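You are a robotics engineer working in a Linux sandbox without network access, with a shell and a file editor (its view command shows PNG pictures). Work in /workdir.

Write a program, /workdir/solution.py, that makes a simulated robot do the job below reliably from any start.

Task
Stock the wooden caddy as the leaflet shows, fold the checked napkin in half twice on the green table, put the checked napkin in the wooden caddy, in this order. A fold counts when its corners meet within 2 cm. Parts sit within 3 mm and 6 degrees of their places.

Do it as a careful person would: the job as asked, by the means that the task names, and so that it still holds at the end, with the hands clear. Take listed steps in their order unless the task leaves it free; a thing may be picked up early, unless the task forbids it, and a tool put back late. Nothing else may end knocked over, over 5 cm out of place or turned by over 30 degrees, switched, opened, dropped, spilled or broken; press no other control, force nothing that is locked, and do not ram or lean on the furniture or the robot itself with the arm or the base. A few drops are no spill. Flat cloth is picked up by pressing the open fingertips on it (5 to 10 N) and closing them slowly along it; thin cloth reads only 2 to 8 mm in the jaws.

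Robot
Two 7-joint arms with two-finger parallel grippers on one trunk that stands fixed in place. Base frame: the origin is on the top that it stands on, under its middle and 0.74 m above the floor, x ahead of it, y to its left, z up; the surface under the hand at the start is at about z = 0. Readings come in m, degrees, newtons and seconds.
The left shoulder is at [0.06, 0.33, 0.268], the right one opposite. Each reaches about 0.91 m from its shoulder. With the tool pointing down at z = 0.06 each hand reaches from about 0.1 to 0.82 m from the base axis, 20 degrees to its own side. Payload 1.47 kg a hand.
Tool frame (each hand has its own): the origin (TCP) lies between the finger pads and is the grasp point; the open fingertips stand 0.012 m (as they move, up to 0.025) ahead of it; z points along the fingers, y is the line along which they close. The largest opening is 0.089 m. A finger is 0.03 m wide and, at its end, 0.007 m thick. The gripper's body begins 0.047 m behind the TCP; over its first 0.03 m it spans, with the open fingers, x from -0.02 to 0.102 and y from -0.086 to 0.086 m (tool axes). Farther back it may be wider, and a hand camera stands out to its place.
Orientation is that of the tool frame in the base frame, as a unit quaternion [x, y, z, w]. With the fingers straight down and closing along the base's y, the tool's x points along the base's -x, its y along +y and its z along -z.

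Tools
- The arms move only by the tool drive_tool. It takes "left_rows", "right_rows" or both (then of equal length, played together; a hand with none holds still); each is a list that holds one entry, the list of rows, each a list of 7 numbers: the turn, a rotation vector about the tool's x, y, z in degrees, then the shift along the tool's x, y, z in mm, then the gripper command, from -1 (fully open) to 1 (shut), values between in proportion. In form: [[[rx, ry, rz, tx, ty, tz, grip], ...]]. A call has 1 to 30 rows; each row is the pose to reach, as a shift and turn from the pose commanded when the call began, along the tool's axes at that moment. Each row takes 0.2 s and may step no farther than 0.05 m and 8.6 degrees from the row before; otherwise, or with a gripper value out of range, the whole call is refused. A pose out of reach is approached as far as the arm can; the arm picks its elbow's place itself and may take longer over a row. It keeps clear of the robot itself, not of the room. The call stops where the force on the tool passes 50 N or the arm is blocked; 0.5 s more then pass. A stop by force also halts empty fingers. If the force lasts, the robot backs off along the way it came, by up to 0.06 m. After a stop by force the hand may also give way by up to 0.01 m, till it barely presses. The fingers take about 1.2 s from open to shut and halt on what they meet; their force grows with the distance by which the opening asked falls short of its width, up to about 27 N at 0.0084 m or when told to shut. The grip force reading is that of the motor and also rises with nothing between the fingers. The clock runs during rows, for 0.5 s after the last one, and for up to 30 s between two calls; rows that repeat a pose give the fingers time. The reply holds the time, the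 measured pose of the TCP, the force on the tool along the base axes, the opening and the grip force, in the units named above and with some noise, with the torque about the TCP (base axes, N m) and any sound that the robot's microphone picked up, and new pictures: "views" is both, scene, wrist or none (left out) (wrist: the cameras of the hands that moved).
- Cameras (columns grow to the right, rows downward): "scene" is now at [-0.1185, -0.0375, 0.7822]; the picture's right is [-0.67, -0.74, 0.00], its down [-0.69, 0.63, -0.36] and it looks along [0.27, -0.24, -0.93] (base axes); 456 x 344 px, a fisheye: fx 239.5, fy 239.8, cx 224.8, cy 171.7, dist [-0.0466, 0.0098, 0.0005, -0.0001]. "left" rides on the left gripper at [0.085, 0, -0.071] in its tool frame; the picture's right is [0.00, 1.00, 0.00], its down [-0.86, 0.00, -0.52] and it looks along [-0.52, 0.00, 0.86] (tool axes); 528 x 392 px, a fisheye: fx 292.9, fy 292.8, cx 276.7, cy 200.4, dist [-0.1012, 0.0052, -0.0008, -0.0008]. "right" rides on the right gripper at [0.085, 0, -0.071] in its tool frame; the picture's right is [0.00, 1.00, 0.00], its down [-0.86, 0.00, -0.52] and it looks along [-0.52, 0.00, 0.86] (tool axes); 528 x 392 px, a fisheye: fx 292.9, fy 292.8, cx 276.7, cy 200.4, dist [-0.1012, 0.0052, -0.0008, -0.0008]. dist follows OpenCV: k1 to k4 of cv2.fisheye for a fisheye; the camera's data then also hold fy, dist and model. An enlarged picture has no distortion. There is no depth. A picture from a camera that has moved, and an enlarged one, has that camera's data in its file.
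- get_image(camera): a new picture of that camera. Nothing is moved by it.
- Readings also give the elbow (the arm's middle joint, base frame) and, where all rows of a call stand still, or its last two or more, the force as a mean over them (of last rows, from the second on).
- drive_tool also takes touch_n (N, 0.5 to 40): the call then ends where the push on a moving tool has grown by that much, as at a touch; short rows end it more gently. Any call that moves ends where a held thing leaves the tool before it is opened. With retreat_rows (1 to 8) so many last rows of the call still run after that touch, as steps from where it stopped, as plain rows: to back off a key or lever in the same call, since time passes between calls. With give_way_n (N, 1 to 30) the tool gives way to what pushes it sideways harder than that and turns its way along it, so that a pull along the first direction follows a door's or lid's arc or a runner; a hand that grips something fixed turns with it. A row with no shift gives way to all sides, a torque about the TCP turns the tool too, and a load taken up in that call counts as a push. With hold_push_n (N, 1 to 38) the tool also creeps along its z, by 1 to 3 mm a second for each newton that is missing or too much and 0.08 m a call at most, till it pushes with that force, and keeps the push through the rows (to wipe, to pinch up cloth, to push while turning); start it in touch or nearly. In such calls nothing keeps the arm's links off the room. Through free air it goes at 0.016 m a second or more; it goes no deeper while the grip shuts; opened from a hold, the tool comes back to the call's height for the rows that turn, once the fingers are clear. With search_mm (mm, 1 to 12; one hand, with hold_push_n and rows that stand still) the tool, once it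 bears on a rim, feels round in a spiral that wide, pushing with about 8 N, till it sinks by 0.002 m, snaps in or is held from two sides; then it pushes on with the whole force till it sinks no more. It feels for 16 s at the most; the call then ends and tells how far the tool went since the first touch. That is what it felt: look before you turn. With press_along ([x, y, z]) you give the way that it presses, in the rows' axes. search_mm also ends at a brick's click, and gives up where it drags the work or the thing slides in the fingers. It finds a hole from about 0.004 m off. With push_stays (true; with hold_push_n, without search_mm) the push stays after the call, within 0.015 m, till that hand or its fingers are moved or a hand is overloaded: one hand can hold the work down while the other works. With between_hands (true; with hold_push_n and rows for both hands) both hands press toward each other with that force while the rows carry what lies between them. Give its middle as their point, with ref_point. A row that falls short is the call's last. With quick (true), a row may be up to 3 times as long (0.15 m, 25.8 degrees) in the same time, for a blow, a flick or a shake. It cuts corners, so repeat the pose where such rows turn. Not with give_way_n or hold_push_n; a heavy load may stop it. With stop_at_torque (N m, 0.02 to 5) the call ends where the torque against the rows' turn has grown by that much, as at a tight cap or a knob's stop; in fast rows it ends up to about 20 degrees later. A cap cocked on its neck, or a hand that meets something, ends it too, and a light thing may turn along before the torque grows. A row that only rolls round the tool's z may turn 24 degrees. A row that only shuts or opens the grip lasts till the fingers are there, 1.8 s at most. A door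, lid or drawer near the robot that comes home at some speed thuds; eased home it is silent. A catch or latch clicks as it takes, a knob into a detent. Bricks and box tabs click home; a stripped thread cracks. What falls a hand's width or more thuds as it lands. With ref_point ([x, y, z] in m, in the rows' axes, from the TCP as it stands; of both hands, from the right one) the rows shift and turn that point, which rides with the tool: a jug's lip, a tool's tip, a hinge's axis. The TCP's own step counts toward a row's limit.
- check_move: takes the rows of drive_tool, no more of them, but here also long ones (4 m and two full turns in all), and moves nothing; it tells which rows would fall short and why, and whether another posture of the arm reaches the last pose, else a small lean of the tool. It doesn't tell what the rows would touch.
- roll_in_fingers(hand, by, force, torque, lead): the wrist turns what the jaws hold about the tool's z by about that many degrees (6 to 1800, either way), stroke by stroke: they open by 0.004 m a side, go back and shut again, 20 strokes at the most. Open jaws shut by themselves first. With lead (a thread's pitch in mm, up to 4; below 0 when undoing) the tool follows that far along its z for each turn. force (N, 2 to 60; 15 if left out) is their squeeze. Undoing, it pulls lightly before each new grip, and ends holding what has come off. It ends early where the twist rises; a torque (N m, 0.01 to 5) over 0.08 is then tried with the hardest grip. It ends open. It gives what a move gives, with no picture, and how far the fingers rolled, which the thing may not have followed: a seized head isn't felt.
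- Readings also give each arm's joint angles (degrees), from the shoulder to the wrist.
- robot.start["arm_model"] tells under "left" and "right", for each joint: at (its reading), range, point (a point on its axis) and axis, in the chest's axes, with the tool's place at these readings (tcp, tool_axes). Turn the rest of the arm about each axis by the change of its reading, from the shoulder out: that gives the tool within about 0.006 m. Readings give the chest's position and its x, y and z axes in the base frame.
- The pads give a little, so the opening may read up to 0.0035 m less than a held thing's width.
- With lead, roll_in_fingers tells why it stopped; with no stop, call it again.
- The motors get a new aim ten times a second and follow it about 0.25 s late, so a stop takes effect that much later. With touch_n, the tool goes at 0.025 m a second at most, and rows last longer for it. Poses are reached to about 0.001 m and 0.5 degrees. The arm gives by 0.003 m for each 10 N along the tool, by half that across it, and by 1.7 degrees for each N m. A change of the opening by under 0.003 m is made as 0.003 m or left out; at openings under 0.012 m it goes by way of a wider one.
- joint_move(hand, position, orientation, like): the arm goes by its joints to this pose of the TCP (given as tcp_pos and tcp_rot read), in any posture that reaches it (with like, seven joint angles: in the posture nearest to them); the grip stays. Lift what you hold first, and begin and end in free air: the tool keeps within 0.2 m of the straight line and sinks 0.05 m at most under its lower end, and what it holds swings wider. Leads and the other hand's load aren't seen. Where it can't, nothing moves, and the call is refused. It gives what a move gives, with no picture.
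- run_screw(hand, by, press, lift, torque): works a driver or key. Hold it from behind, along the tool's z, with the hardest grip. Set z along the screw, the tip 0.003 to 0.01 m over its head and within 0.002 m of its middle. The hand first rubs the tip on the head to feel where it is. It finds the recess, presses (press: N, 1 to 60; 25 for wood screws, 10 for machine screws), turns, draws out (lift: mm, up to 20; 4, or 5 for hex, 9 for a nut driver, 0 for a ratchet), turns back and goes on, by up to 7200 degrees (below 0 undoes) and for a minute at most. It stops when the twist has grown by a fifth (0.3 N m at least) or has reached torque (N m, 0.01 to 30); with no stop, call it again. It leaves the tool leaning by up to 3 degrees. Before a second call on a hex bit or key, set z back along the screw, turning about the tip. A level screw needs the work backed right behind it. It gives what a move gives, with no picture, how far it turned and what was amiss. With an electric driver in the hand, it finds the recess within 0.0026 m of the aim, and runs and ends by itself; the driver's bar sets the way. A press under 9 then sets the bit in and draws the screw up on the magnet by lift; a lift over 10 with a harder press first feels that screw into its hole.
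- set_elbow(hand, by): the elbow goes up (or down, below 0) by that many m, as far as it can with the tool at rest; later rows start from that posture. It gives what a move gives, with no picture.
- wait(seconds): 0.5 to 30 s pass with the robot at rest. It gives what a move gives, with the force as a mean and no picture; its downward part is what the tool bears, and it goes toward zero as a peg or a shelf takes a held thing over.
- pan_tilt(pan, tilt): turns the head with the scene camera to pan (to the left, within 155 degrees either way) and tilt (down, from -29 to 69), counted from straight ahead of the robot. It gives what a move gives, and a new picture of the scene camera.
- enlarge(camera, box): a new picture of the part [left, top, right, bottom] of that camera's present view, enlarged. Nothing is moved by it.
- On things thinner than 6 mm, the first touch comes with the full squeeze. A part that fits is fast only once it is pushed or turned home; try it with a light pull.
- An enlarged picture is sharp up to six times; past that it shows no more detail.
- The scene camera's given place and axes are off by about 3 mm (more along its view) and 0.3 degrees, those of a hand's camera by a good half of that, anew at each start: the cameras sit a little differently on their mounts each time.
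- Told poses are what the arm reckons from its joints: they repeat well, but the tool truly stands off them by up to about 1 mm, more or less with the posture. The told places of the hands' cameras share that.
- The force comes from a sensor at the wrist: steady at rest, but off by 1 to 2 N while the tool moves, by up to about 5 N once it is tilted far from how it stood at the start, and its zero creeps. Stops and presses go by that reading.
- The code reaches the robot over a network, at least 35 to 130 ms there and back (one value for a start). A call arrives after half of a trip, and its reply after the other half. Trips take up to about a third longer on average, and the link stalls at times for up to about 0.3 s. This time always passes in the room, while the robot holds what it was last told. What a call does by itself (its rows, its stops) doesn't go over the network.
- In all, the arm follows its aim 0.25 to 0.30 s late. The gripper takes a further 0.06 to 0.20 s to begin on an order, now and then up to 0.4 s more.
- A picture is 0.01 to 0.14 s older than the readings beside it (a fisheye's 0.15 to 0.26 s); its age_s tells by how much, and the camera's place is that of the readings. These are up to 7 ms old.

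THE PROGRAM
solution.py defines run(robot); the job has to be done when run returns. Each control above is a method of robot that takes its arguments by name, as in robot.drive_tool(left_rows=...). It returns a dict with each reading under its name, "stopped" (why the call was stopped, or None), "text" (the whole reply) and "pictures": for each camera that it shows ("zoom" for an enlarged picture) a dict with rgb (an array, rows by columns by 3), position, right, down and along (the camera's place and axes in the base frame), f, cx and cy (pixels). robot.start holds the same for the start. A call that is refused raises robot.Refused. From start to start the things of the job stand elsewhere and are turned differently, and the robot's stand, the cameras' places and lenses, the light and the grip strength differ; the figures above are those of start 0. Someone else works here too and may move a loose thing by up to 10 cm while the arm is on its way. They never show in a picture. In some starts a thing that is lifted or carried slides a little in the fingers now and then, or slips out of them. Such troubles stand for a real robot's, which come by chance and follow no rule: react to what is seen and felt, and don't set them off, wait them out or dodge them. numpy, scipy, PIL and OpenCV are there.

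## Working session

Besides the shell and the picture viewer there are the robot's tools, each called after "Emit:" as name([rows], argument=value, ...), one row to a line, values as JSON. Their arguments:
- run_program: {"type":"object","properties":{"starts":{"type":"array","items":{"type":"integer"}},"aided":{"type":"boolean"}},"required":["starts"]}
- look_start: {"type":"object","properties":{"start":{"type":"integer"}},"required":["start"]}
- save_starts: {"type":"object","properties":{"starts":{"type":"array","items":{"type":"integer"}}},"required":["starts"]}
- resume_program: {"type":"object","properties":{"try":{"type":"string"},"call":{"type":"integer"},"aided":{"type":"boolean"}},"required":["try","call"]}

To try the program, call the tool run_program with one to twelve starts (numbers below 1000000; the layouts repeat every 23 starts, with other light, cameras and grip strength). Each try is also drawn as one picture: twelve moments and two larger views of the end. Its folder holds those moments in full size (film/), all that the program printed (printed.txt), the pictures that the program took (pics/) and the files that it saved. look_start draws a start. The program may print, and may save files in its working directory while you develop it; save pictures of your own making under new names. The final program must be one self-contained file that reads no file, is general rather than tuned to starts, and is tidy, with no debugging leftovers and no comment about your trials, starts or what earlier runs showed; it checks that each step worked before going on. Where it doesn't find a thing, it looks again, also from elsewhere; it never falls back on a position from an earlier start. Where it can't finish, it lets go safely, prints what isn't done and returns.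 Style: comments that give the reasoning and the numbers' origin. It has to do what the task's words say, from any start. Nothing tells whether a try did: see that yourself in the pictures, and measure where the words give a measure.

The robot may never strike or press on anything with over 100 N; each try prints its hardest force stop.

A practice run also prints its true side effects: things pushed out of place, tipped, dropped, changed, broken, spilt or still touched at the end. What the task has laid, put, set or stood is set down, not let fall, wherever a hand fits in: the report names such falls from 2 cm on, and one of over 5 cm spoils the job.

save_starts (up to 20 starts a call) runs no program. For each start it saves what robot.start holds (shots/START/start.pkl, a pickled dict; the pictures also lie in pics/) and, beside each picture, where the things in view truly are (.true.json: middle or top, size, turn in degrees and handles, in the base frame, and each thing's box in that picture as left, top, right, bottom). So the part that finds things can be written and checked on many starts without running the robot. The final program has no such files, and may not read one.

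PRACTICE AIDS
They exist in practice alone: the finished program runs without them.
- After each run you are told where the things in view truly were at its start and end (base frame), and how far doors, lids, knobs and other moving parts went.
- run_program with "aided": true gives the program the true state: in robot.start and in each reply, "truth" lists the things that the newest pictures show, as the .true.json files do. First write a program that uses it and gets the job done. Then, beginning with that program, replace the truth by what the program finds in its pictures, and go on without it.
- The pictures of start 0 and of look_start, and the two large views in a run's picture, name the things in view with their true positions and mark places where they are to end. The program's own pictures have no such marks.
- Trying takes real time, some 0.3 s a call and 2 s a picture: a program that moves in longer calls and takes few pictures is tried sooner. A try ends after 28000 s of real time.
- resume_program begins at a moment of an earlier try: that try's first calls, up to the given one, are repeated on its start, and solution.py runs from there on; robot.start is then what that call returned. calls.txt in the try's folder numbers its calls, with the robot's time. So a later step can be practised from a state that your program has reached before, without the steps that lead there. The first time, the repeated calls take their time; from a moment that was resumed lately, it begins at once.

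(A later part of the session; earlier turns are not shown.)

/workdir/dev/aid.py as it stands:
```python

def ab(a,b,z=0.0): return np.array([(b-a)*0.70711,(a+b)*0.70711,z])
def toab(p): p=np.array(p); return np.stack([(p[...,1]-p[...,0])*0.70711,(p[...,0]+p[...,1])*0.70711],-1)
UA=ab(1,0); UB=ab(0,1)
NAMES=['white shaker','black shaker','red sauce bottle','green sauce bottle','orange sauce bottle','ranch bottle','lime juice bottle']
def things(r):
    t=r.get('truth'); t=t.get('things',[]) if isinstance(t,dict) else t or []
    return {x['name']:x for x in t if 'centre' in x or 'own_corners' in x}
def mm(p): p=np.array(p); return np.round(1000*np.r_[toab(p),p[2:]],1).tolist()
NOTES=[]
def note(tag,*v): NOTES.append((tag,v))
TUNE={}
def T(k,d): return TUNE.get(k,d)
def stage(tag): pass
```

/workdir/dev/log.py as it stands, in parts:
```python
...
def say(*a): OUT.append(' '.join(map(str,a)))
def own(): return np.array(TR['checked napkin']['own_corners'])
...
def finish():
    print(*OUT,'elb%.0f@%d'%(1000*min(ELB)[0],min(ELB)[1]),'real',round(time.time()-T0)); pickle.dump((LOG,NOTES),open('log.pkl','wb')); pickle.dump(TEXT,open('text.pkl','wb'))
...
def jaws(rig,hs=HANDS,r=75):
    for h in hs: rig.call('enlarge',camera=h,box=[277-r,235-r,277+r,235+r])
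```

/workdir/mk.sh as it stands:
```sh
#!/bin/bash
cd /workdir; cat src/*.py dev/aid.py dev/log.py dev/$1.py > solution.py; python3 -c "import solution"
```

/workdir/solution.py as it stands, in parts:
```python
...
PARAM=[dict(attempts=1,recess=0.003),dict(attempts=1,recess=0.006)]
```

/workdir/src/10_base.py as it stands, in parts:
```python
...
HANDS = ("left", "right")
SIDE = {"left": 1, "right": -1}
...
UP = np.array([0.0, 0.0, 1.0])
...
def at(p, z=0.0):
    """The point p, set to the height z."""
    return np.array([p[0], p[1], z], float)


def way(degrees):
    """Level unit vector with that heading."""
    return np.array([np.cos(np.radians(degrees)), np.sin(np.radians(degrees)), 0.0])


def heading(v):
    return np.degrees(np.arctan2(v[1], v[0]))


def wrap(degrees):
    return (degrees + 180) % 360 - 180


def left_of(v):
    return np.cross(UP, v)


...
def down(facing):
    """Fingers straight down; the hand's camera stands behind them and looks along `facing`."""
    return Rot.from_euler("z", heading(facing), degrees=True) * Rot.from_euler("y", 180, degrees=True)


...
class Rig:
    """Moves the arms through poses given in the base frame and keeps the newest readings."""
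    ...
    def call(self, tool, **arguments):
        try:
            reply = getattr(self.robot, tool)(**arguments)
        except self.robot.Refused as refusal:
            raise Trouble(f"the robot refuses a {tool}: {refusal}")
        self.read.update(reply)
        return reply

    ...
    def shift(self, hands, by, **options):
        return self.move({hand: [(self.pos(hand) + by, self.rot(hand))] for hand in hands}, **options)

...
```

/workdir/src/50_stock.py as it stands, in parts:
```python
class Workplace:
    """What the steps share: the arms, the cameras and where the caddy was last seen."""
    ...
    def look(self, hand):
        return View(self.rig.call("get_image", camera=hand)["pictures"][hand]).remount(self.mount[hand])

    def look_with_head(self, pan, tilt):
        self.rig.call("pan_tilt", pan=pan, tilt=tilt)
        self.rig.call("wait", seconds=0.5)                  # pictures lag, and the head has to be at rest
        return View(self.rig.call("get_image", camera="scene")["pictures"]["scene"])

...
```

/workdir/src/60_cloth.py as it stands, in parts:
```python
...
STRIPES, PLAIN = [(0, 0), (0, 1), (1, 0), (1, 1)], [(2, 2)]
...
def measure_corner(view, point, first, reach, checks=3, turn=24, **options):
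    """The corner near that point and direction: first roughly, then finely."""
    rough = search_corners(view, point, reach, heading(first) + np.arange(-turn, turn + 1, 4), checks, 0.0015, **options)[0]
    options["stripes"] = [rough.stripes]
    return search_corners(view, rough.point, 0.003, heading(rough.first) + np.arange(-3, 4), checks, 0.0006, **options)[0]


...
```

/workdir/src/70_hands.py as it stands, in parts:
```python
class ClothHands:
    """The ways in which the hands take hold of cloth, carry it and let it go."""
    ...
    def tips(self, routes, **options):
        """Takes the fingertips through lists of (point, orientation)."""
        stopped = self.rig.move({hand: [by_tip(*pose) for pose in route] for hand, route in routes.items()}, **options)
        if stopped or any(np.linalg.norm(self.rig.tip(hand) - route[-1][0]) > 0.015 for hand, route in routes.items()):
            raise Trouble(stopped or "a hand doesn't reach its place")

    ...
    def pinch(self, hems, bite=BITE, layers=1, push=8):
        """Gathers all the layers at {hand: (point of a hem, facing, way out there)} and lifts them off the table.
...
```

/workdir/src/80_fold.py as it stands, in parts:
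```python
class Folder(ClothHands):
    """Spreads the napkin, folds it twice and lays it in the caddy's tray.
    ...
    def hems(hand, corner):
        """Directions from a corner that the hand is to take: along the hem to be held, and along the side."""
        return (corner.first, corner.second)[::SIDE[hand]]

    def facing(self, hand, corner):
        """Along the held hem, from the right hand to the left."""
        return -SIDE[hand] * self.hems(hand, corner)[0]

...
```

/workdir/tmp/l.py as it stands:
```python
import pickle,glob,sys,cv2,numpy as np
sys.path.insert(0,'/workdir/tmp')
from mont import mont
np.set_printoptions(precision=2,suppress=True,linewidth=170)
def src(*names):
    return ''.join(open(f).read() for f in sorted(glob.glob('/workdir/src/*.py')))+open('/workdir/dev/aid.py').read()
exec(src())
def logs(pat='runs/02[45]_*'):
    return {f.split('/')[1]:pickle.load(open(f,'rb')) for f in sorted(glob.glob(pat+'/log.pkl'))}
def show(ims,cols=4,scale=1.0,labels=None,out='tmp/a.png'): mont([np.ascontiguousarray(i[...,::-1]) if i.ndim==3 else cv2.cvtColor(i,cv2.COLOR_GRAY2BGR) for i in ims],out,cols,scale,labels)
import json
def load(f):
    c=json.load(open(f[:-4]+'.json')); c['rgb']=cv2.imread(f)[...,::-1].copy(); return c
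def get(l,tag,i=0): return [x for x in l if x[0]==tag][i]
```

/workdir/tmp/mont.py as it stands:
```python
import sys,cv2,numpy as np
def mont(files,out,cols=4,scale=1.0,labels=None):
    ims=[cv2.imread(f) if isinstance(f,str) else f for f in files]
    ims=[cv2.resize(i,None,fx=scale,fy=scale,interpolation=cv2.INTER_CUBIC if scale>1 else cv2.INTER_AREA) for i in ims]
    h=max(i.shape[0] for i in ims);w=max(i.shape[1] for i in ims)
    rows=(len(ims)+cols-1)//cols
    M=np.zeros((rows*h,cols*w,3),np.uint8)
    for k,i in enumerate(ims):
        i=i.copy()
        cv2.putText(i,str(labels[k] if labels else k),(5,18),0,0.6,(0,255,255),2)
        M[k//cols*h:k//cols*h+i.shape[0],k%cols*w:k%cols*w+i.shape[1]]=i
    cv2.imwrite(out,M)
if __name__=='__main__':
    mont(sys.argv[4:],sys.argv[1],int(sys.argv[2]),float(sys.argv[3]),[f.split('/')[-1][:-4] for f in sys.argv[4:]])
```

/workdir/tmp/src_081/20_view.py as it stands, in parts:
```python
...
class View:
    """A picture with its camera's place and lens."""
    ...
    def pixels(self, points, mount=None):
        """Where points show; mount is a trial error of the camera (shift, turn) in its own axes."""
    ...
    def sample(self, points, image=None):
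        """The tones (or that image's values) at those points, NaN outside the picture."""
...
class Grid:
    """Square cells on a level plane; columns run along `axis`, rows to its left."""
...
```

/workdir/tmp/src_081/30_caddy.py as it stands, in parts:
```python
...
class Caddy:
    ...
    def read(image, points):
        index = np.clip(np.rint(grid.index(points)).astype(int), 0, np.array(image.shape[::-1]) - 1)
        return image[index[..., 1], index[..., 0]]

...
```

View /workdir/tmp/a.png

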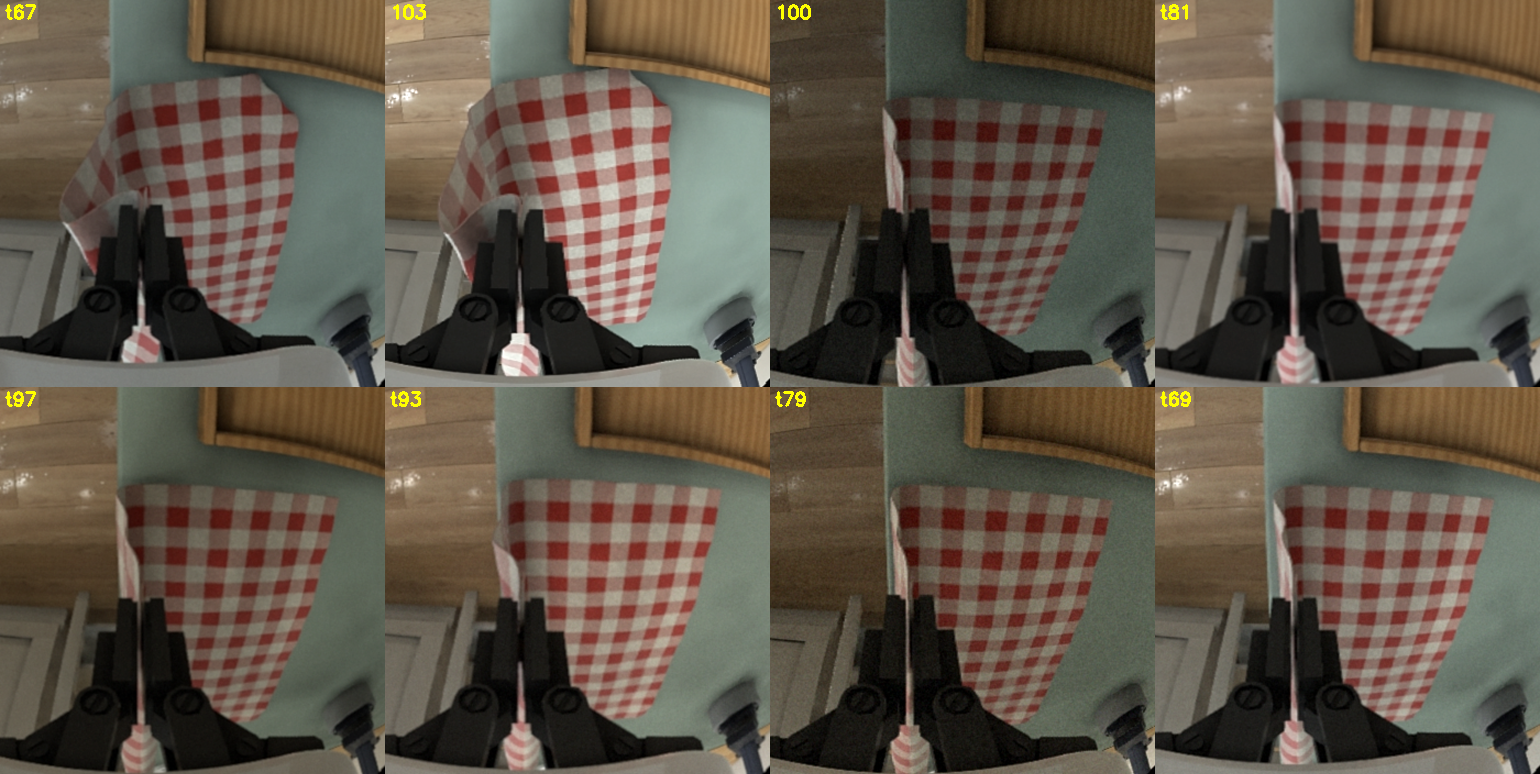

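View /workdir/tmp/b.png

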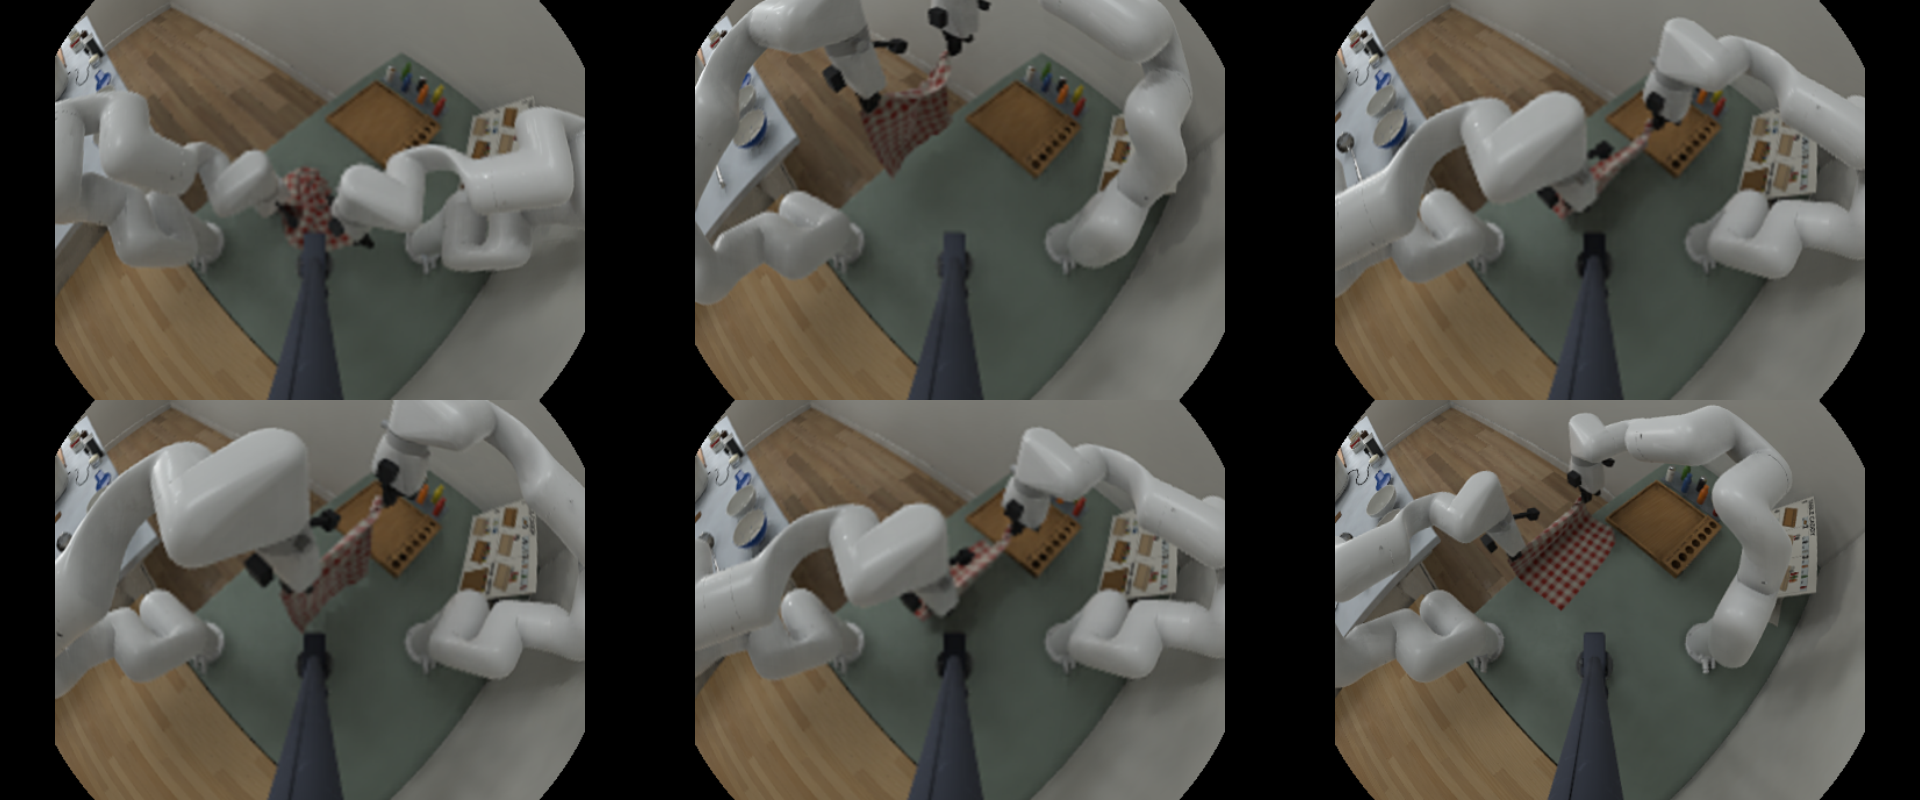

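```bash
cd /workdir; cat tmp/x.py; python3 tmp/x.py 086_start67 34 75 | cut -c1-260; cat dev/e20.py
```

```text
import pickle,sys,os
r=sys.argv[1] if sys.argv[1]!='-' else sorted(os.listdir('runs'))[-1]
T=pickle.load(open(f'runs/{r}/text.pkl','rb')); a,b=(int(sys.argv[2]),int(sys.argv[3])) if len(sys.argv)>2 else (0,0)
for i,(tool,kw,n,text,H) in enumerate(T):
    L=[l for l in text.split('\n') if not l.startswith(('left_','right_','chest','head','clock','left joints allow','right joints allow','picture','truth','done','scene','zoom','left:','right:'))]
    if a<=i+1<=b or (a==b==0 and any(k in text for k in('short','blocked','limit','thud','reach'))):
        kw.pop('views',0); print(i+1,tool,str(kw)[:50],n,' '.join(f"{h[0]}{[round(x) for x in p]}w{w*1000:.1f}" for h,(p,j,w) in H.items()),' / '.join(L)[:330] if tool=='drive_tool' else '')
34 get_image {'camera': 'right'} [] l[-42, 467, 240]w88.7 r[-120, 3, 95]w79.2 
35 joint_move {'hand': 'left', 'position': [0.2515163425170533,  [] l[-99, 257, 170]w88.7 r[-120, 3, 95]w79.2 
36 drive_tool {} [5] l[-18, 224, 95]w79.9 r[-120, 3, 95]w79.2 
37 get_image {'camera': 'left'} [] l[-18, 224, 95]w79.9 r[-120, 3, 95]w79.2 
38 drive_tool {} [5] l[-24, 202, 35]w45.9 r[-120, 3, 95]w79.2 
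39 drive_tool {'hold_push_n': 8} [8] l[-26, 201, 24]w46.2 r[-120, 3, 95]w79.2 
40 drive_tool {'hold_push_n': 8} [11] l[-41, 200, 26]w2.4 r[-120, 3, 95]w79.2 
41 drive_tool {} [1] l[-41, 201, 32]w2.4 r[-120, 3, 95]w79.2 
42 drive_tool {} [1] l[-41, 201, 45]w2.4 r[-120, 3, 95]w79.2 
43 drive_tool {} [6] l[-41, 201, 45]w2.4 r[-116, -7, 34]w46.2 
44 drive_tool {'hold_push_n': 8} [8] l[-41, 201, 45]w2.4 r[-117, -7, 24]w46.9 
45 drive_tool {'hold_push_n': 8} [4] l[-41, 201, 45]w2.4 r[-116, -6, 24]w47.3 
46 drive_tool {'hold_push_n': 8} [11] l[-41, 201, 45]w2.4 r[-121, 9, 26]w2.0 
47 drive_tool {} [1] l[-41, 201, 45]w2.4 r[-123, 9, 33]w2.0 
48 drive_tool {} [1] l[-41, 201, 45]w2.4 r[-122, 9, 44]w2.0 
49 drive_tool {} [18, 18] l[-64, 304, 385]w2.4 r[-303, 305, 384]w2.0 
50 drive_tool {} [1, 1] l[-61, 303, 384]w2.4 r[-307, 305, 384]w2.0 
51 drive_tool {} [1, 1] l[-56, 303, 384]w2.4 r[-312, 305, 384]w2.0 
52 drive_tool {} [1, 1] l[-52, 303, 384]w2.4 r[-316, 306, 384]w2.0 
53 drive_tool {} [1, 1] l[-48, 303, 385]w2.4 r[-320, 305, 384]w2.0 
54 drive_tool {} [1, 1] l[-44, 303, 385]w2.4 r[-324, 305, 385]w2.0 
55 drive_tool {} [1, 1] l[-41, 303, 385]w2.4 r[-327, 305, 384]w2.0 
56 drive_tool {} [30, 30] l[-41, 106, 254]w2.4 r[-327, 107, 253]w2.0 
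57 drive_tool {} [10, 10] l[-41, 98, 353]w2.4 r[-327, 99, 352]w2.0 
58 drive_tool {} [25, 25] l[-41, 358, 150]w2.4 r[-325, 359, 150]w2.0 
59 get_image {'camera': 'left'} [] l[-41, 358, 150]w2.4 r[-325, 359, 150]w2.0 
60 get_image {'camera': 'right'} [] l[-41, 358, 150]w2.4 r[-325, 359, 150]w2.0 
61 get_image {'camera': 'scene'} [] l[-41, 358, 150]w2.4 r[-325, 359, 150]w2.0 
62 drive_tool {} [11, 11] l[-40, 257, 368]w2.4 r[-325, 258, 368]w2.0 
63 drive_tool {} [17, 17] l[-41, 99, 353]w2.4 r[-325, 99, 353]w2.0 
64 drive_tool {} [25, 25] l[-40, 357, 150]w2.4 r[-326, 359, 150]w2.0 
65 get_image {'camera': 'left'} [] l[-40, 357, 150]w2.4 r[-326, 359, 150]w2.0 
66 get_image {'camera': 'right'} [] l[-40, 357, 150]w2.4 r[-326, 359, 150]w2.0 
67 get_image {'camera': 'scene'} [] l[-40, 357, 150]w2.4 r[-326, 359, 150]w2.0 
68 drive_tool {} [11, 11] l[-42, 258, 368]w2.4 r[-325, 260, 368]w2.0 
69 drive_tool {} [30, 30] l[-41, 103, 233]w2.4 r[-326, 105, 232]w2.0 
70 drive_tool {} [11, 11] l[-42, 98, 354]w2.4 r[-326, 99, 352]w2.0 
71 drive_tool {} [25, 25] l[-41, 357, 149]w2.4 r[-324, 359, 150]w2.0 
72 get_image {'camera': 'left'} [] l[-41, 357, 149]w2.4 r[-324, 359, 150]w2.0 
73 get_image {'camera': 'right'} [] l[-41, 357, 149]w2.4 r[-324, 359, 150]w2.0 
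74 get_image {'camera': 'scene'} [] l[-41, 357, 149]w2.4 r[-324, 359, 150]w2.0 
75 drive_tool {} [11, 11] l[-41, 257, 368]w2.4 r[-324, 259, 369]w2.0 
def run(robot):
    try:
        w,f=resumed(robot)
        f.open_out(ab(-0.18,0.27))
        f.stow(f.fold())
    except Trouble as e: say('TROUBLE',e)
    except Exception: say(traceback.format_exc()[-600:])
    finish()
```

```bash
cd /workdir; cat > dev/e21.py <<'E'
def run(robot):
    try:
        w=Workplace(robot); rig=w.rig; rig.call('wait',seconds=0.5)
        for h in HANDS: rig.opening[h]=0
        f=ClothHands(w)
        w.look('right'); jaws(rig,['right'],110)
        side=UA
        routes={}
        for hand in HANDS:
            tip, turn = rig.tip(hand), heading(rig.facing(hand))
            goal = ab(-0.184+0.12*SIDE[hand],0.305)
            routes[hand] = [(at(tip + part * (goal - tip), z),
                             down(way(turn + min(1, 1.6 * part) * wrap(heading(side) - turn))))
                            for part, z in ((0.07,0.065),(0.15, 0.12), (0.25,0.185),(0.35, 0.25), (1, 0.36))]
        for i in range(5):
            f.tips({h:[routes[h][i]] for h in HANDS},step=0.03)
            w.look('right'); jaws(rig,['right'],110)
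        v=w.look_with_head(-10,55); px=v.pixels(rig.tip('right')); print(px)
        rig.call('enlarge',camera='scene',box=[int(px[0]-45),int(px[1]-45),int(px[0]+45),int(px[1]+45)])
    except Exception: say(traceback.format_exc()[-600:])
    finish()
E
./mk.sh e21
```

```text
(no output)
```

Emit:
resume_program(try="086_start67", call=48, aided=true)

```text
start 67: the program ran to its end; ended at 88 s after 22 calls; force stops 0; side effects: napkin is still touched; picture: runs/087_start67/film.png
truly, at the start (base frame, m): white shaker middle [0.717, -0.297, 0.048], turned 135.0 degrees; black shaker middle [0.674, -0.419, 0.048], turned 135.0 degrees; red sauce bottle middle [0.552, -0.462, 0.055], turned 135.0 degrees; green sauce bottle middle [0.729, -0.364, 0.055], turned 135.0 degrees; orange sauce bottle middle [0.607, -0.407, 0.055], turned 135.0 degrees; ranch bottle middle [0.662, -0.352, 0.055], turned 135.0 degrees; lime juice bottle middle [0.619, -0.474, 0.055], turned 135.0 degrees; checked napkin middle [0.194, 0.027, 0.014], its own corners [[0.247, 0.031, 0.001], [0.231, -0.056, 0.004], [0.12, -0.092, 0.001], [0.168, 0.155, 0.001]], 35% lying open; green table top [0.214, -0.26, 0.0], turned 135.0 degrees; wooden caddy top [0.508, -0.227, 0.006], turned 135.0 degrees; table caddy leaflet middle [0.334, -0.637, 0.133], turned 153.0 degrees; wooden caddy middle [0.486, -0.249, 0.015], turned 135.0 degrees
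truly, at the end (base frame, m): white shaker middle [0.717, -0.297, 0.048], turned 135.0 degrees; black shaker middle [0.674, -0.419, 0.048], turned 135.0 degrees; red sauce bottle middle [0.552, -0.462, 0.055], turned 135.0 degrees; green sauce bottle middle [0.729, -0.364, 0.055], turned 135.0 degrees; orange sauce bottle middle [0.607, -0.407, 0.055], turned 135.0 degrees; ranch bottle middle [0.662, -0.352, 0.055], turned 135.0 degrees; lime juice bottle middle [0.619, -0.474, 0.055], turned 135.0 degrees; checked napkin middle [0.347, 0.089, 0.231], its own corners [[0.237, 0.182, 0.06], [0.438, 0.016, 0.088], [0.445, -0.016, 0.36], [0.244, 0.186, 0.361]], 15% lying open; green table top [0.214, -0.26, 0.0], turned 135.0 degrees; wooden caddy top [0.508, -0.227, 0.006], turned 135.0 degrees
[188.36353444 112.22054756]
elb-313@10 real 260
```

```bash
cd /workdir; python3 - <<'E'
exec(open('tmp/l.py').read())
LOG,N=pickle.load(open('runs/087_start67/log.pkl','rb'))
ims=[];lab=[]
for i,l in enumerate(LOG):
    im=np.clip(l[1]['rgb']*1.3,0,255).astype(np.uint8)
    if l[0]=='right': im=im[0:392,80:472]
    if l[0]=='scene': continue
    ims.append(cv2.resize(im,(392,392))); lab.append(f'{i} {l[0]}')
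show(ims,4,1.0,lab)
E
```

```text
(no output)
```

View /workdir/tmp/a.png

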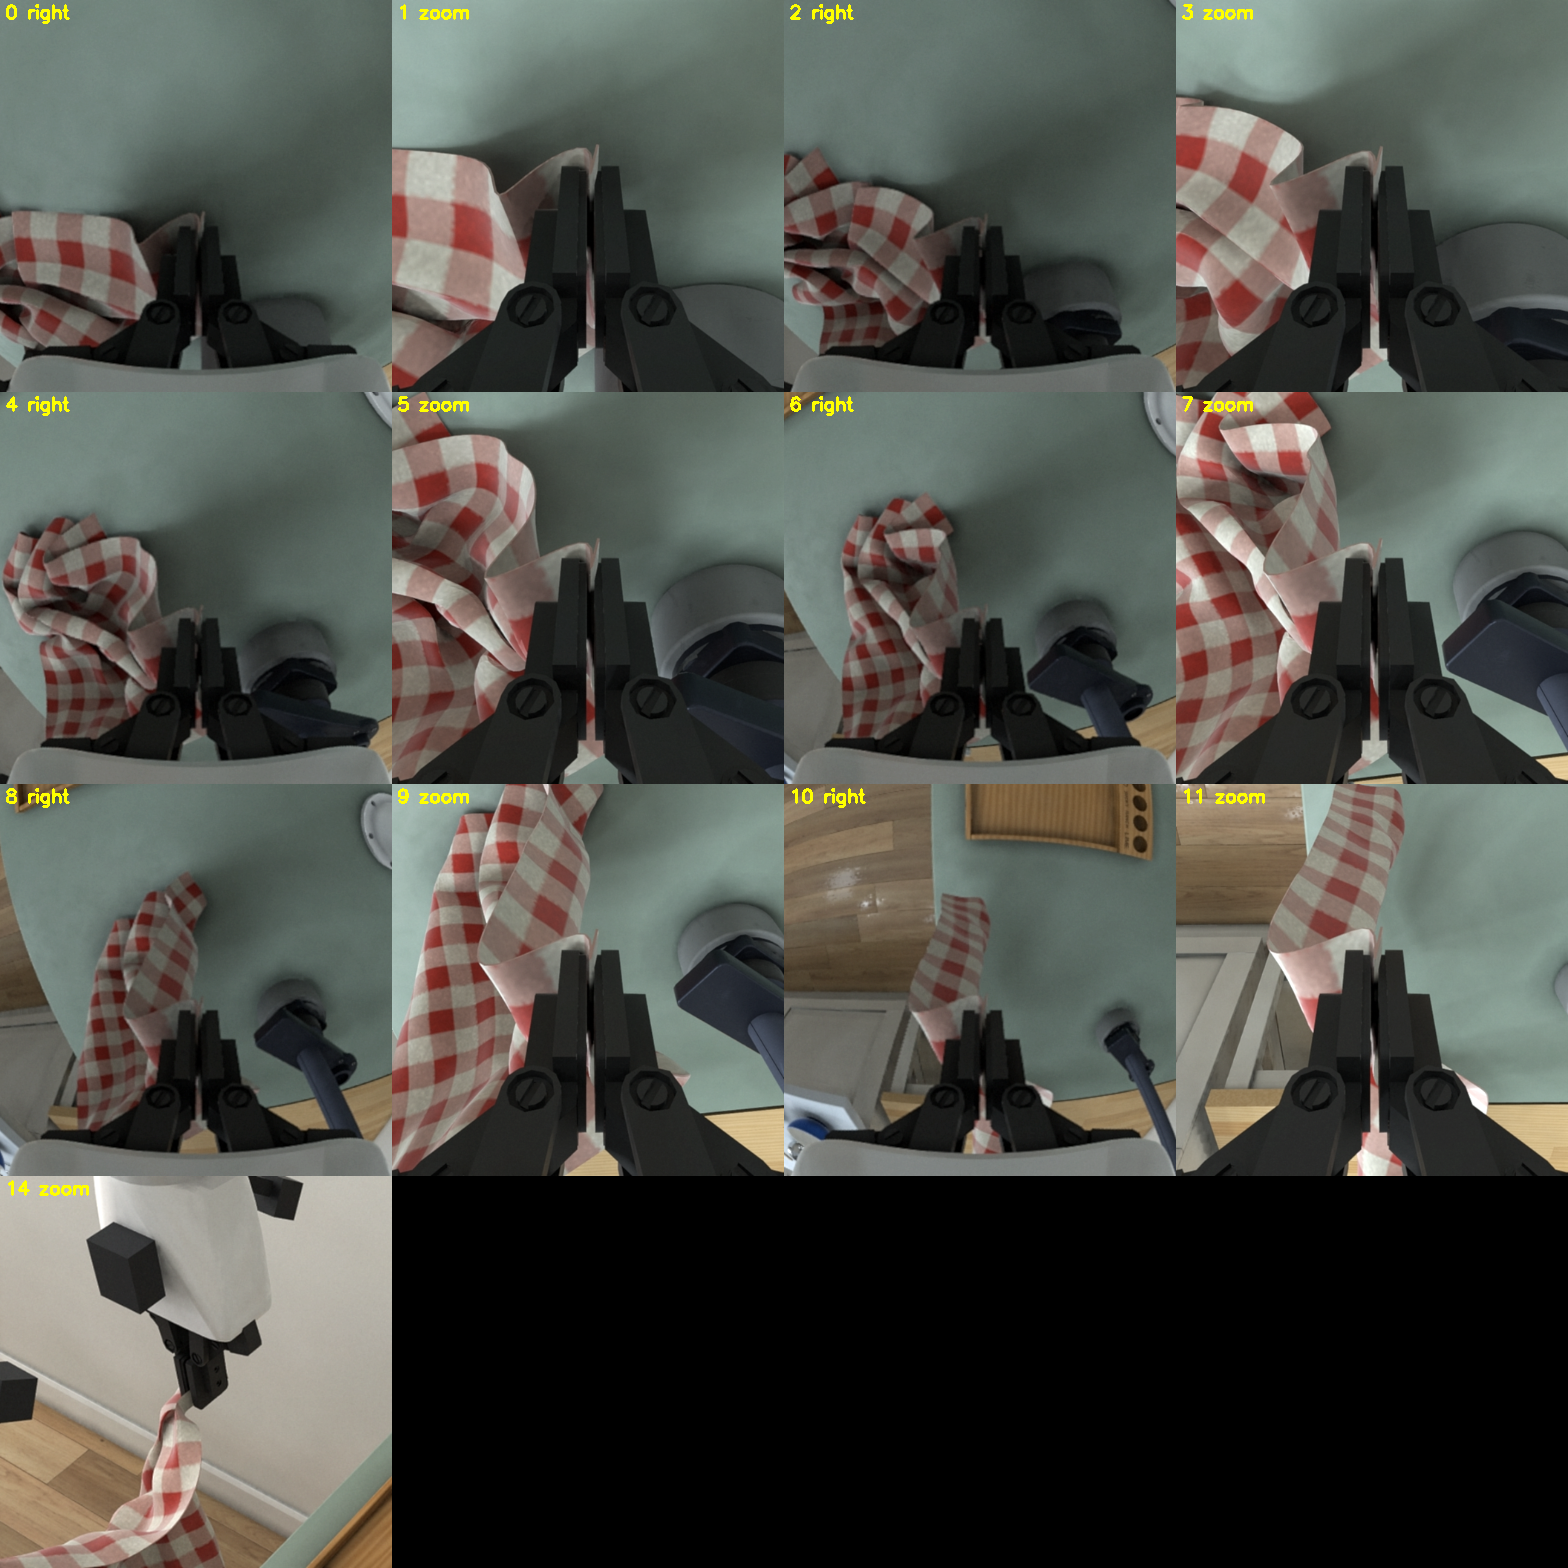

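```bash
cd /workdir; for f in runs/07[2-9]_*/printed.txt runs/08[0-26]_*/printed.txt; do python3 - "$f" <<'E'
import sys,re
t=open(sys.argv[1]).read().replace('\n',' ')
m=re.search(r'(cr\(.*?)D(\d+) (f\(.*?\)) (f\(.*?\))',t)
if m: print(sys.argv[1].split('/')[1].replace('_start',':'),m.group(1)[-95:],m.group(2),m.group(3)[2:-1].split(' ',1)[1],'|',m.group(4)[2:-1].split(' ',1)[1],'FLAT' if 'hang flat' in t else '')
E
done | awk '{print}' | tail -75
cat > dev/e22.py <<'E'
_play=Rig.play
def run(robot):
    try:
        w=Workplace(robot); rig=w.rig; rig.call('wait',seconds=0.5)
        rig.opening['left']=0; rig.opening['right']=0.08
        f=ClothHands(w)
        w.look('right')
        LOG0,N0=pickle.load(open(PARAM,'rb')) if 0 else (None,None)
        view=w.look('right')
        c=measure_corner(view,own()[2]*[1,1,0]+[0,0,0.004],-rig.facing('right') if 0 else left_of(-rig.facing('right')),0.02,2,stripes=STRIPES)
        along,inward=Folder.hems('right',c); say(c.misfit,mm(c.point),heading(along))
        def play(s,paths,**o):
            if 'hold_push_n' in o and len(paths['right'])>9:
                p=paths['right']
                for part in (p[:3],p[3:6],p[6:]):
                    _play(s,{'right':part},**o); w.look('right')
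                return
            r=_play(s,paths,**o); w.look('right'); return r
        Rig.play=play
        f.pinch({'right':(c.point+0.025*along,along,-inward)})
        rig.shift(['right'],0.03*UP)
    except Exception: say(traceback.format_exc()[-600:])
    finish()
E
python3 - <<'E'
import pickle
LOG,N=pickle.load(open('/workdir/runs/086_start67/log.pkl','rb'))
for t,v,k in N[:8]: print(t,str(v)[:300],k)
E
```

```text
072:71 cr(0.32 0.77) cr(0.21 0.41) cl(0.21 0.66) lw2.4[-2:1.3] rw2.4[3:1.3]  284 0.37 1,-7 | 0.26 1,2 
072:72 cr(0.41 0.83) cr(0.19 0.48) cl(0.22 0.65) lw1.9[14,-2:0.9] rw2.2[26,-12,-9:0.9]  286 0.35 6,-2 | 0.24 6,-3 
072:73 cr(0.32 0.72) cr(0.22 0.37) cl(0.22 0.62) lw2.4[10,3:1.0] rw2.1[6:1.3]  285 0.36 5,-4 | 0.25 4,1 
072:74 cr(0.30 0.77) cr(0.21 0.40) cl(0.20 0.58) lw2.2[14,1:0.9] rw2.2[6:1.3]  285 0.34 8,-6 | 0.25 4,-0 
072:75 cr(0.33 0.81) cr(0.18 0.38) cl(0.22 0.68) lw2.5[28,-3:0.5] rw2.5[5:1.3]  288 0.39 4,-3 | 0.26 2,0 
072:76 cr(0.33 0.77) cr(0.23 0.44) cl(0.22 0.61) lw2.5[16,0:0.8] rw2.5[9,5:1.0]  287 0.40 10,-7 | 0.28 7,-3 
072:77 cr(0.33 0.80) cr(0.18 0.39) cl(0.22 0.63) lw2.6[17,5:0.8] rw2.6[-1:1.3]  290 0.39 6,-6 | 0.28 2,-1 
072:78 cr(0.29 0.77) cr(0.15 0.36) cl(0.18 0.59) lw2.1[13,2:0.9] rw2.3[1:1.3]  290 0.37 10,9 | 0.28 8,-2 
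072:79 cr(0.50 0.83) cr(0.25 0.44) cl(0.21 0.64) lw2.4[8:1.3] rw2.4[12,-5:0.9]  288 0.35 5,-7 | 0.32 2,-2 
072:80 cr(0.32 0.77) cr(0.18 0.38) cl(0.18 0.55) lw2.0[21,-0:0.7] rw2.0[23,-9:0.6]  286 0.36 6,2 | 0.26 3,3 
081:81 cr(0.31 0.77) cr(0.20 0.41) cl(0.24 0.71) lw2.5[9,2:1.0] rw2.5[4:1.3]  288 0.36 10,7 | 0.28 8,0 
081:82 cr(0.27 0.81) cr(0.08 0.37) cl(0.19 0.60) lw2.3[3:1.3] rw2.0[10,-4:1.0]  286 0.38 -0,-9 | 0.27 -2,1 
081:83 cr(0.30 0.65) cr(0.18 0.31) cl(0.26 0.71) lw2.3[14,-2:0.9] rw2.3[0:1.3]  284 0.40 6,-4 | 0.25 8,-1 
081:84 cr(0.32 0.77) cr(0.21 0.42) cl(0.24 0.71) lw2.3[3:1.3] rw2.1[-6:1.3]  281 0.38 1,-2 | 0.27 6,1 
081:85 cr(0.25 0.72) cr(0.22 0.39) cl(0.20 0.53) lw2.4[12,-4:0.9] rw2.0[2:1.3]  289 0.35 6,0 | 0.25 4,-0 
081:86 cr(0.34 0.78) cr(0.18 0.45) cl(0.20 0.54) lw2.4[22,-4:0.6] rw2.0[17,-2:0.8]  287 0.33 -18,-0 | 1.38 19,31 FLAT
081:87 cr(0.33 0.77) cr(0.21 0.39) cl(0.24 0.63) lw2.4[2:1.3] rw2.4[-3:1.3]  287 0.35 7,2 | 0.28 4,5 
081:88 cr(0.32 0.73) cr(0.23 0.40) cl(0.25 0.69) lw2.4[18,1:0.8] rw2.4[-15,12,13,14,-21,-7:1.2]  282 0.39 5,-2 | 0.25 9,-2 
081:89 cr(0.30 0.76) cr(0.20 0.43) cl(0.23 0.62) lw2.4[29,-13,-18,6:1.3] rw2.0[-2:1.3]  289 0.31 -10,3 | 0.35 -11,32 FLAT
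081:90 cr(0.29 0.77) cr(0.39 0.39) cl(0.19 0.60) lw2.4[21,-6:0.7] rw2.0[-1:1.3]  285 0.41 -15,2 | 1.29 39,23 FLAT
082:100 cr(0.43 0.77) cr(0.19 0.30) cl(0.20 0.44) lw2.3[1:1.3] rw2.3[7:1.3]  286 0.44 4,-8 | 0.27 0,-2 
082:91 cr(0.31 0.75) cr(0.21 0.41) cl(0.21 0.67) lw2.4[-1:1.3] rw2.4[-5:1.3]  290 0.34 11,2 | 0.26 9,-2 
082:92 cr(0.30 0.78) cr(0.17 0.37) cl(0.23 0.67) lw2.4[2:1.3] rw2.4[-3:1.3]  286 0.38 3,-5 | 0.28 5,-3 
082:93 cr(0.30 0.75) cr(0.23 0.41) cl(0.23 0.70) lw2.4[-1:1.3] rw1.9[12,1:1.0]  288 0.35 4,-1 | 0.27 1,-1 
082:94 cr(0.36 0.78) cr(0.18 0.42) cl(0.24 0.68) lw2.3[2:1.3] rw2.0[4:1.3]  285 0.36 5,2 | 0.29 4,6 
082:95 cr(0.32 0.77) cr(0.22 0.40) cl(0.21 0.63) lw2.4[18,-12,2:1.1] rw2.1[4:1.3]  283 0.38 4,-6 | 0.28 7,0 
082:96 cr(0.33 0.83) cr(0.20 0.40) cl(0.19 0.67) lw2.3[9,10,-3:0.7] rw2.3[-0:1.3]  285 0.39 4,0 | 0.32 4,-2 
082:97 cr(0.33 0.85) cr(0.20 0.42) cl(0.20 0.67) lw2.4[15,-0:0.8] rw2.4[1:1.3]  284 0.38 2,-5 | 0.27 1,0 
082:98 cr(0.33 0.79) cr(0.21 0.39) cl(0.23 0.66) lw2.1[17,-1:0.8] rw2.1[20,-17,-15,13,15,-14:1.2]  286 0.42 3,-3 | 0.27 3,1 
082:99 cr(0.32 0.80) cr(0.23 0.41) cl(0.19 0.60) lw2.5[20,-4:0.7] rw2.5[1:1.3]  285 0.43 2,-4 | 0.27 2,1 
086:100 cr(0.36 0.75) cr(0.17 0.36) cl(0.22 0.61) lw2.3[10,1:1.0] rw2.3[5:1.3]  289 0.39 7,-3 | 0.26 3,1 
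086:101 cr(0.32 0.80) cr(0.17 0.40) cl(0.19 0.55) lw2.0[14,-14,6:1.3] rw2.3[-1:1.3]  287 0.40 3,-5 | 0.27 0,-1 
086:102 cr(0.31 0.77) cr(0.16 0.42) cl(0.20 0.55) lw2.3[13,-11,-11,20,9:0.9] rw2.1[9:1.3]  287 0.39 2,-6 | 0.24 1,-2 
086:103 cr(0.32 0.78) cr(0.20 0.43) cl(0.21 0.62) lw2.1[8:1.3] rw2.1[16,-2:0.8]  288 0.33 -32,0 | 2.15 26,39 FLAT
086:67 cr(0.34 0.76) cr(0.20 0.45) cl(0.22 0.60) lw2.4[5:1.3] rw2.0[23,1:0.6]  284 0.31 -23,2 | 1.36 8,33 FLAT
086:69 cr(0.32 0.77) cr(0.34 0.35) cl(0.21 0.66) lw2.3[7:1.3] rw2.3[16,-10,-7:1.1]  285 0.40 6,-10 | 0.25 4,-1 
086:70 cr(0.31 0.72) cr(0.21 0.39) cl(0.24 0.66) lw2.4[15,3:0.8] rw2.4[23,-0:0.6]  286 0.41 5,-8 | 0.27 2,-1 
086:79 cr(0.53 0.84) cr(0.24 0.44) cl(0.21 0.64) lw1.9[6:1.3] rw2.4[6:1.3]  288 0.42 9,-5 | 0.31 6,-2 
086:81 cr(0.34 0.79) cr(0.20 0.40) cl(0.23 0.71) lw2.5[5:1.3] rw2.5[3:1.3]  288 0.37 8,6 | 0.29 5,0 
086:93 cr(0.29 0.75) cr(0.23 0.37) cl(0.22 0.69) lw1.9[9:1.3] rw1.9[23,6:0.6]  283 0.38 1,-4 | 0.25 -2,1 
086:94 cr(0.37 0.80) cr(0.19 0.43) cl(0.24 0.70) lw2.3[-3:1.3] rw2.0[12,5:0.9]  284 0.39 1,-4 | 0.28 -0,5 
086:97 cr(0.35 0.84) cr(0.20 0.41) cl(0.18 0.62) lw2.4[20,5:0.7] rw1.9[2:1.3]  283 0.37 6,-3 | 0.26 5,-1 
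corner ['right', array([ 0.12200846, -0.0884137 ,  0.002     ]), np.float32(0.34385926), array([ 0.12090191, -0.08872393,  0.002     ]), np.float32(0.7611786)] 10
corner ['right', array([ 0.0705924 , -0.11749062,  0.002     ]), np.float32(0.20117442), array([ 0.07212126, -0.11667588,  0.002     ]), np.float32(0.4486854)] 11
corner ['left', array([0.16766159, 0.15471929, 0.002     ]), np.float32(0.2239077), array([0.16686974, 0.1558229 , 0.002     ]), np.float32(0.60498554)] 12
pinch ['left', 0.0024, [np.float64(0.005045032349531069), 0], 0.0013] 12
pinch ['right', 0.002, [np.float64(0.02326314116728516), 0, np.float64(0.0006447949353963123), 0], np.float64(0.0006021057649814452)] 12
width [np.float64(0.284050394384197)] 12
free ['left', array([0.16326506, 0.10485319, 0.003     ]), np.float32(0.31261498), (1, 1), [-23.0, 2.0, 3.0]] 13
free ['right', array([ 0.39775635, -0.08326419,  0.003     ]), np.float32(1.3565806), (0, 1), [8.2, 33.3, 3.0]] 14
```

```bash
cd /workdir; sed -i 's/-rig.facing(.right.) if 0 else left_of(-rig.facing(.right.))/-left_of(rig.facing("right"))/' dev/e22.py; sed -i '/LOG0,N0/d' dev/e22.py; sed -i "s/own()\[2\]\*\[1,1,0\]+\[0,0,0.004\]/np.array([0.072,-0.117,0.003])/" dev/e22.py; ./mk.sh e22; python3 - <<'E'
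exec(open('tmp/l.py').read())
ims=[];lab=[]
for r in ['086_start67','086_start103','081_start86','081_start89','081_start90','086_start100','086_start81','086_start97','086_start93','086_start94','072_start72','072_start76']:
    LOG,N=pickle.load(open(f'runs/{r}/log.pkl','rb'))
    t,v,k=[n for n in N if n[0]=='corner' and n[1][0]=='right'][-1]
    V=View(LOG[k-1][1]); g=Grid(at(v[3],0.003)+[0.04,0.05,0],0.095,0.0005,way(-20))
    im=np.nan_to_num(V.sample(g.points,np.asarray(LOG[k-1][1]['rgb'],np.float32)))[::-1]
    ims.append(np.clip(im*1.4,0,255).astype(np.uint8)); lab.append(r[-3:]+' %.2f'%v[4])
show(ims,4,1.0,lab)
E
```

```text
(no output)
```

View /workdir/tmp/a.png

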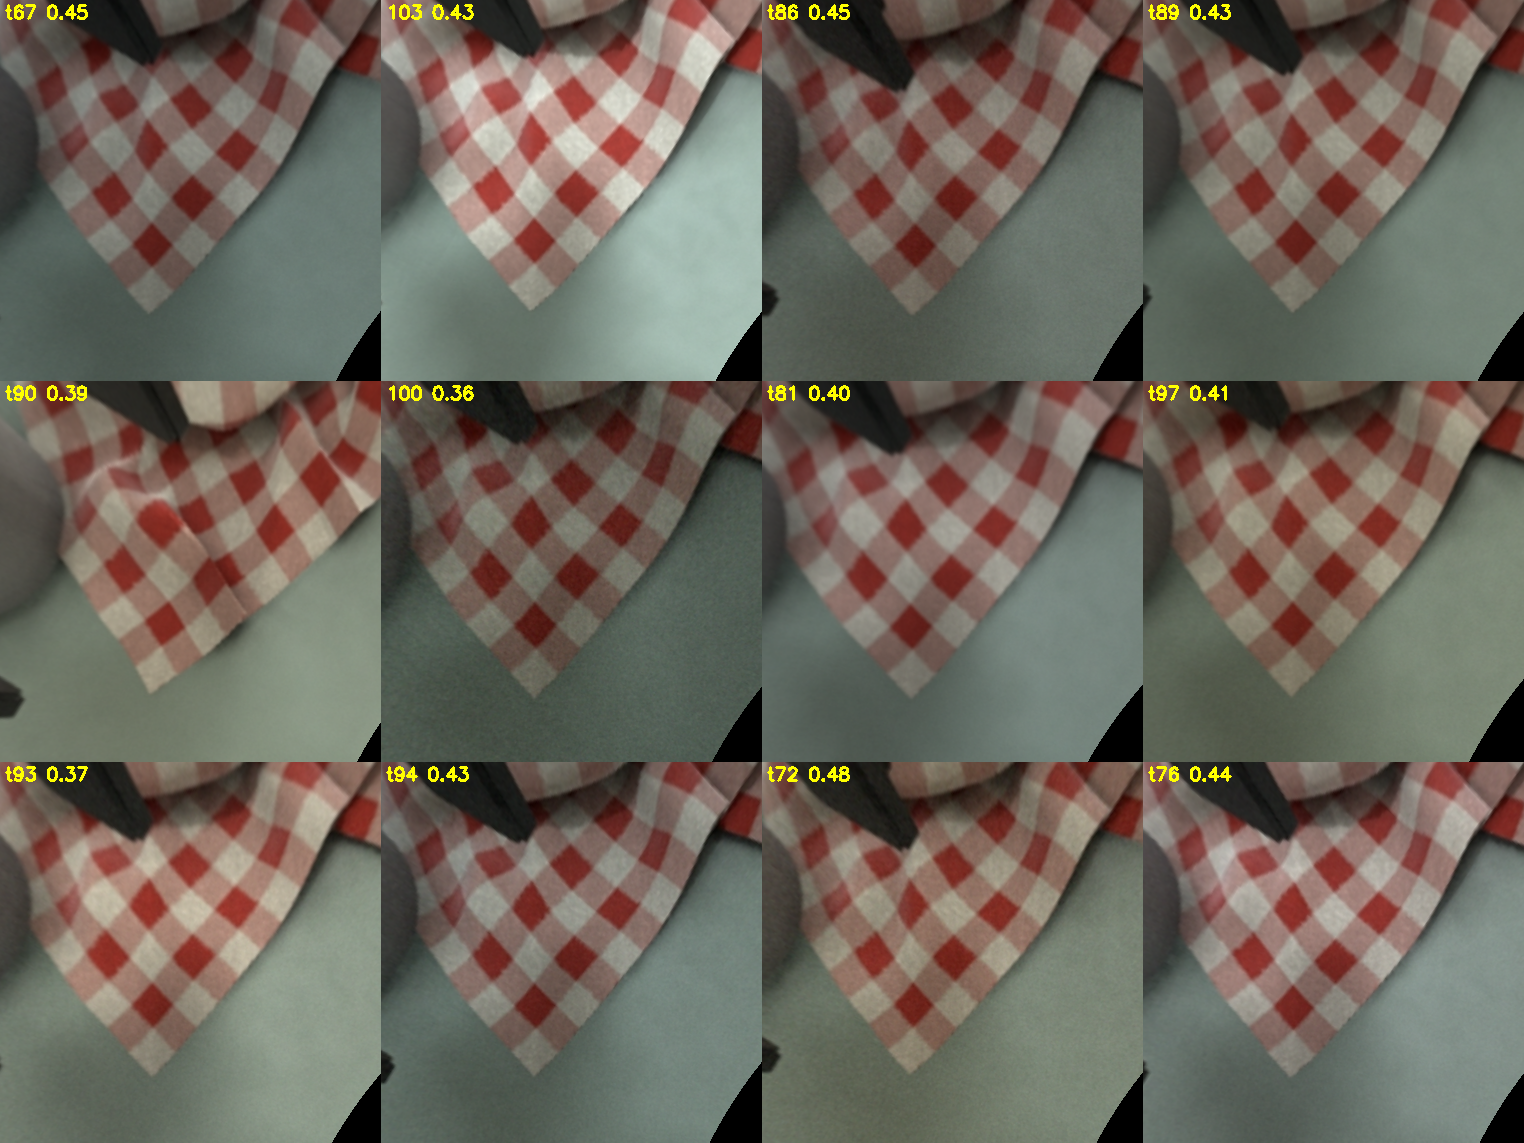

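Emit:
resume_program(try="086_start67", call=42, aided=true)

```text
start 67: the program ran to its end; ended at 79 s after 17 calls; force stops 0; side effects: napkin is still touched; picture: runs/088_start67/film.png
truly, at the start (base frame, m): white shaker middle [0.717, -0.297, 0.048], turned 135.0 degrees; black shaker middle [0.674, -0.419, 0.048], turned 135.0 degrees; red sauce bottle middle [0.552, -0.462, 0.055], turned 135.0 degrees; green sauce bottle middle [0.729, -0.364, 0.055], turned 135.0 degrees; orange sauce bottle middle [0.607, -0.407, 0.055], turned 135.0 degrees; ranch bottle middle [0.662, -0.352, 0.055], turned 135.0 degrees; lime juice bottle middle [0.619, -0.474, 0.055], turned 135.0 degrees; checked napkin middle [0.194, 0.027, 0.014], its own corners [[0.247, 0.031, 0.001], [0.231, -0.056, 0.004], [0.12, -0.092, 0.001], [0.168, 0.155, 0.001]], 35% lying open; green table top [0.214, -0.26, 0.0], turned 135.0 degrees; wooden caddy top [0.508, -0.227, 0.006], turned 135.0 degrees; table caddy leaflet middle [0.334, -0.637, 0.133], turned 153.0 degrees; wooden caddy middle [0.486, -0.249, 0.015], turned 135.0 degrees
truly, at the end (base frame, m): white shaker middle [0.717, -0.297, 0.048], turned 135.0 degrees; black shaker middle [0.674, -0.419, 0.048], turned 135.0 degrees; red sauce bottle middle [0.552, -0.462, 0.055], turned 135.0 degrees; green sauce bottle middle [0.729, -0.364, 0.055], turned 135.0 degrees; orange sauce bottle middle [0.607, -0.407, 0.055], turned 135.0 degrees; ranch bottle middle [0.662, -0.352, 0.055], turned 135.0 degrees; lime juice bottle middle [0.619, -0.474, 0.055], turned 135.0 degrees; checked napkin middle [0.19, 0.022, 0.017], its own corners [[0.247, 0.031, 0.001], [0.231, -0.054, 0.001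], [0.102, -0.103, 0.039], [0.189, 0.129, 0.021]], 34% lying open; green table top [0.214, -0.26, 0.0], turned 135.0 degrees; wooden caddy top [0.508, -0.227, 0.006], turned 135.0 degrees; wooden caddy middle [0.486, -0.249, 0.015], turned 135.0 degrees
0.27443752 [-129.9, -30.8, 3.0] 109.81786581758793 rw2.0[-8:1.3] elb-299@1 real 189
```

```bash
cd /workdir; python3 - <<'E'
exec(open('tmp/l.py').read())
LOG,N=pickle.load(open('runs/088_start67/log.pkl','rb'))
ims=[];lab=[]
for i,l in enumerate(LOG):
    im=np.clip(l[1]['rgb']*1.4,0,255).astype(np.uint8)
    if l[0]!='right' or i==0: continue
    ims.append(cv2.resize(im[120:360,90:430],None,fx=1.5,fy=1.5)); lab.append(f'{i} {l[0]}')
show(ims,3,1.0,lab)
E
```

```text
(no output)
```

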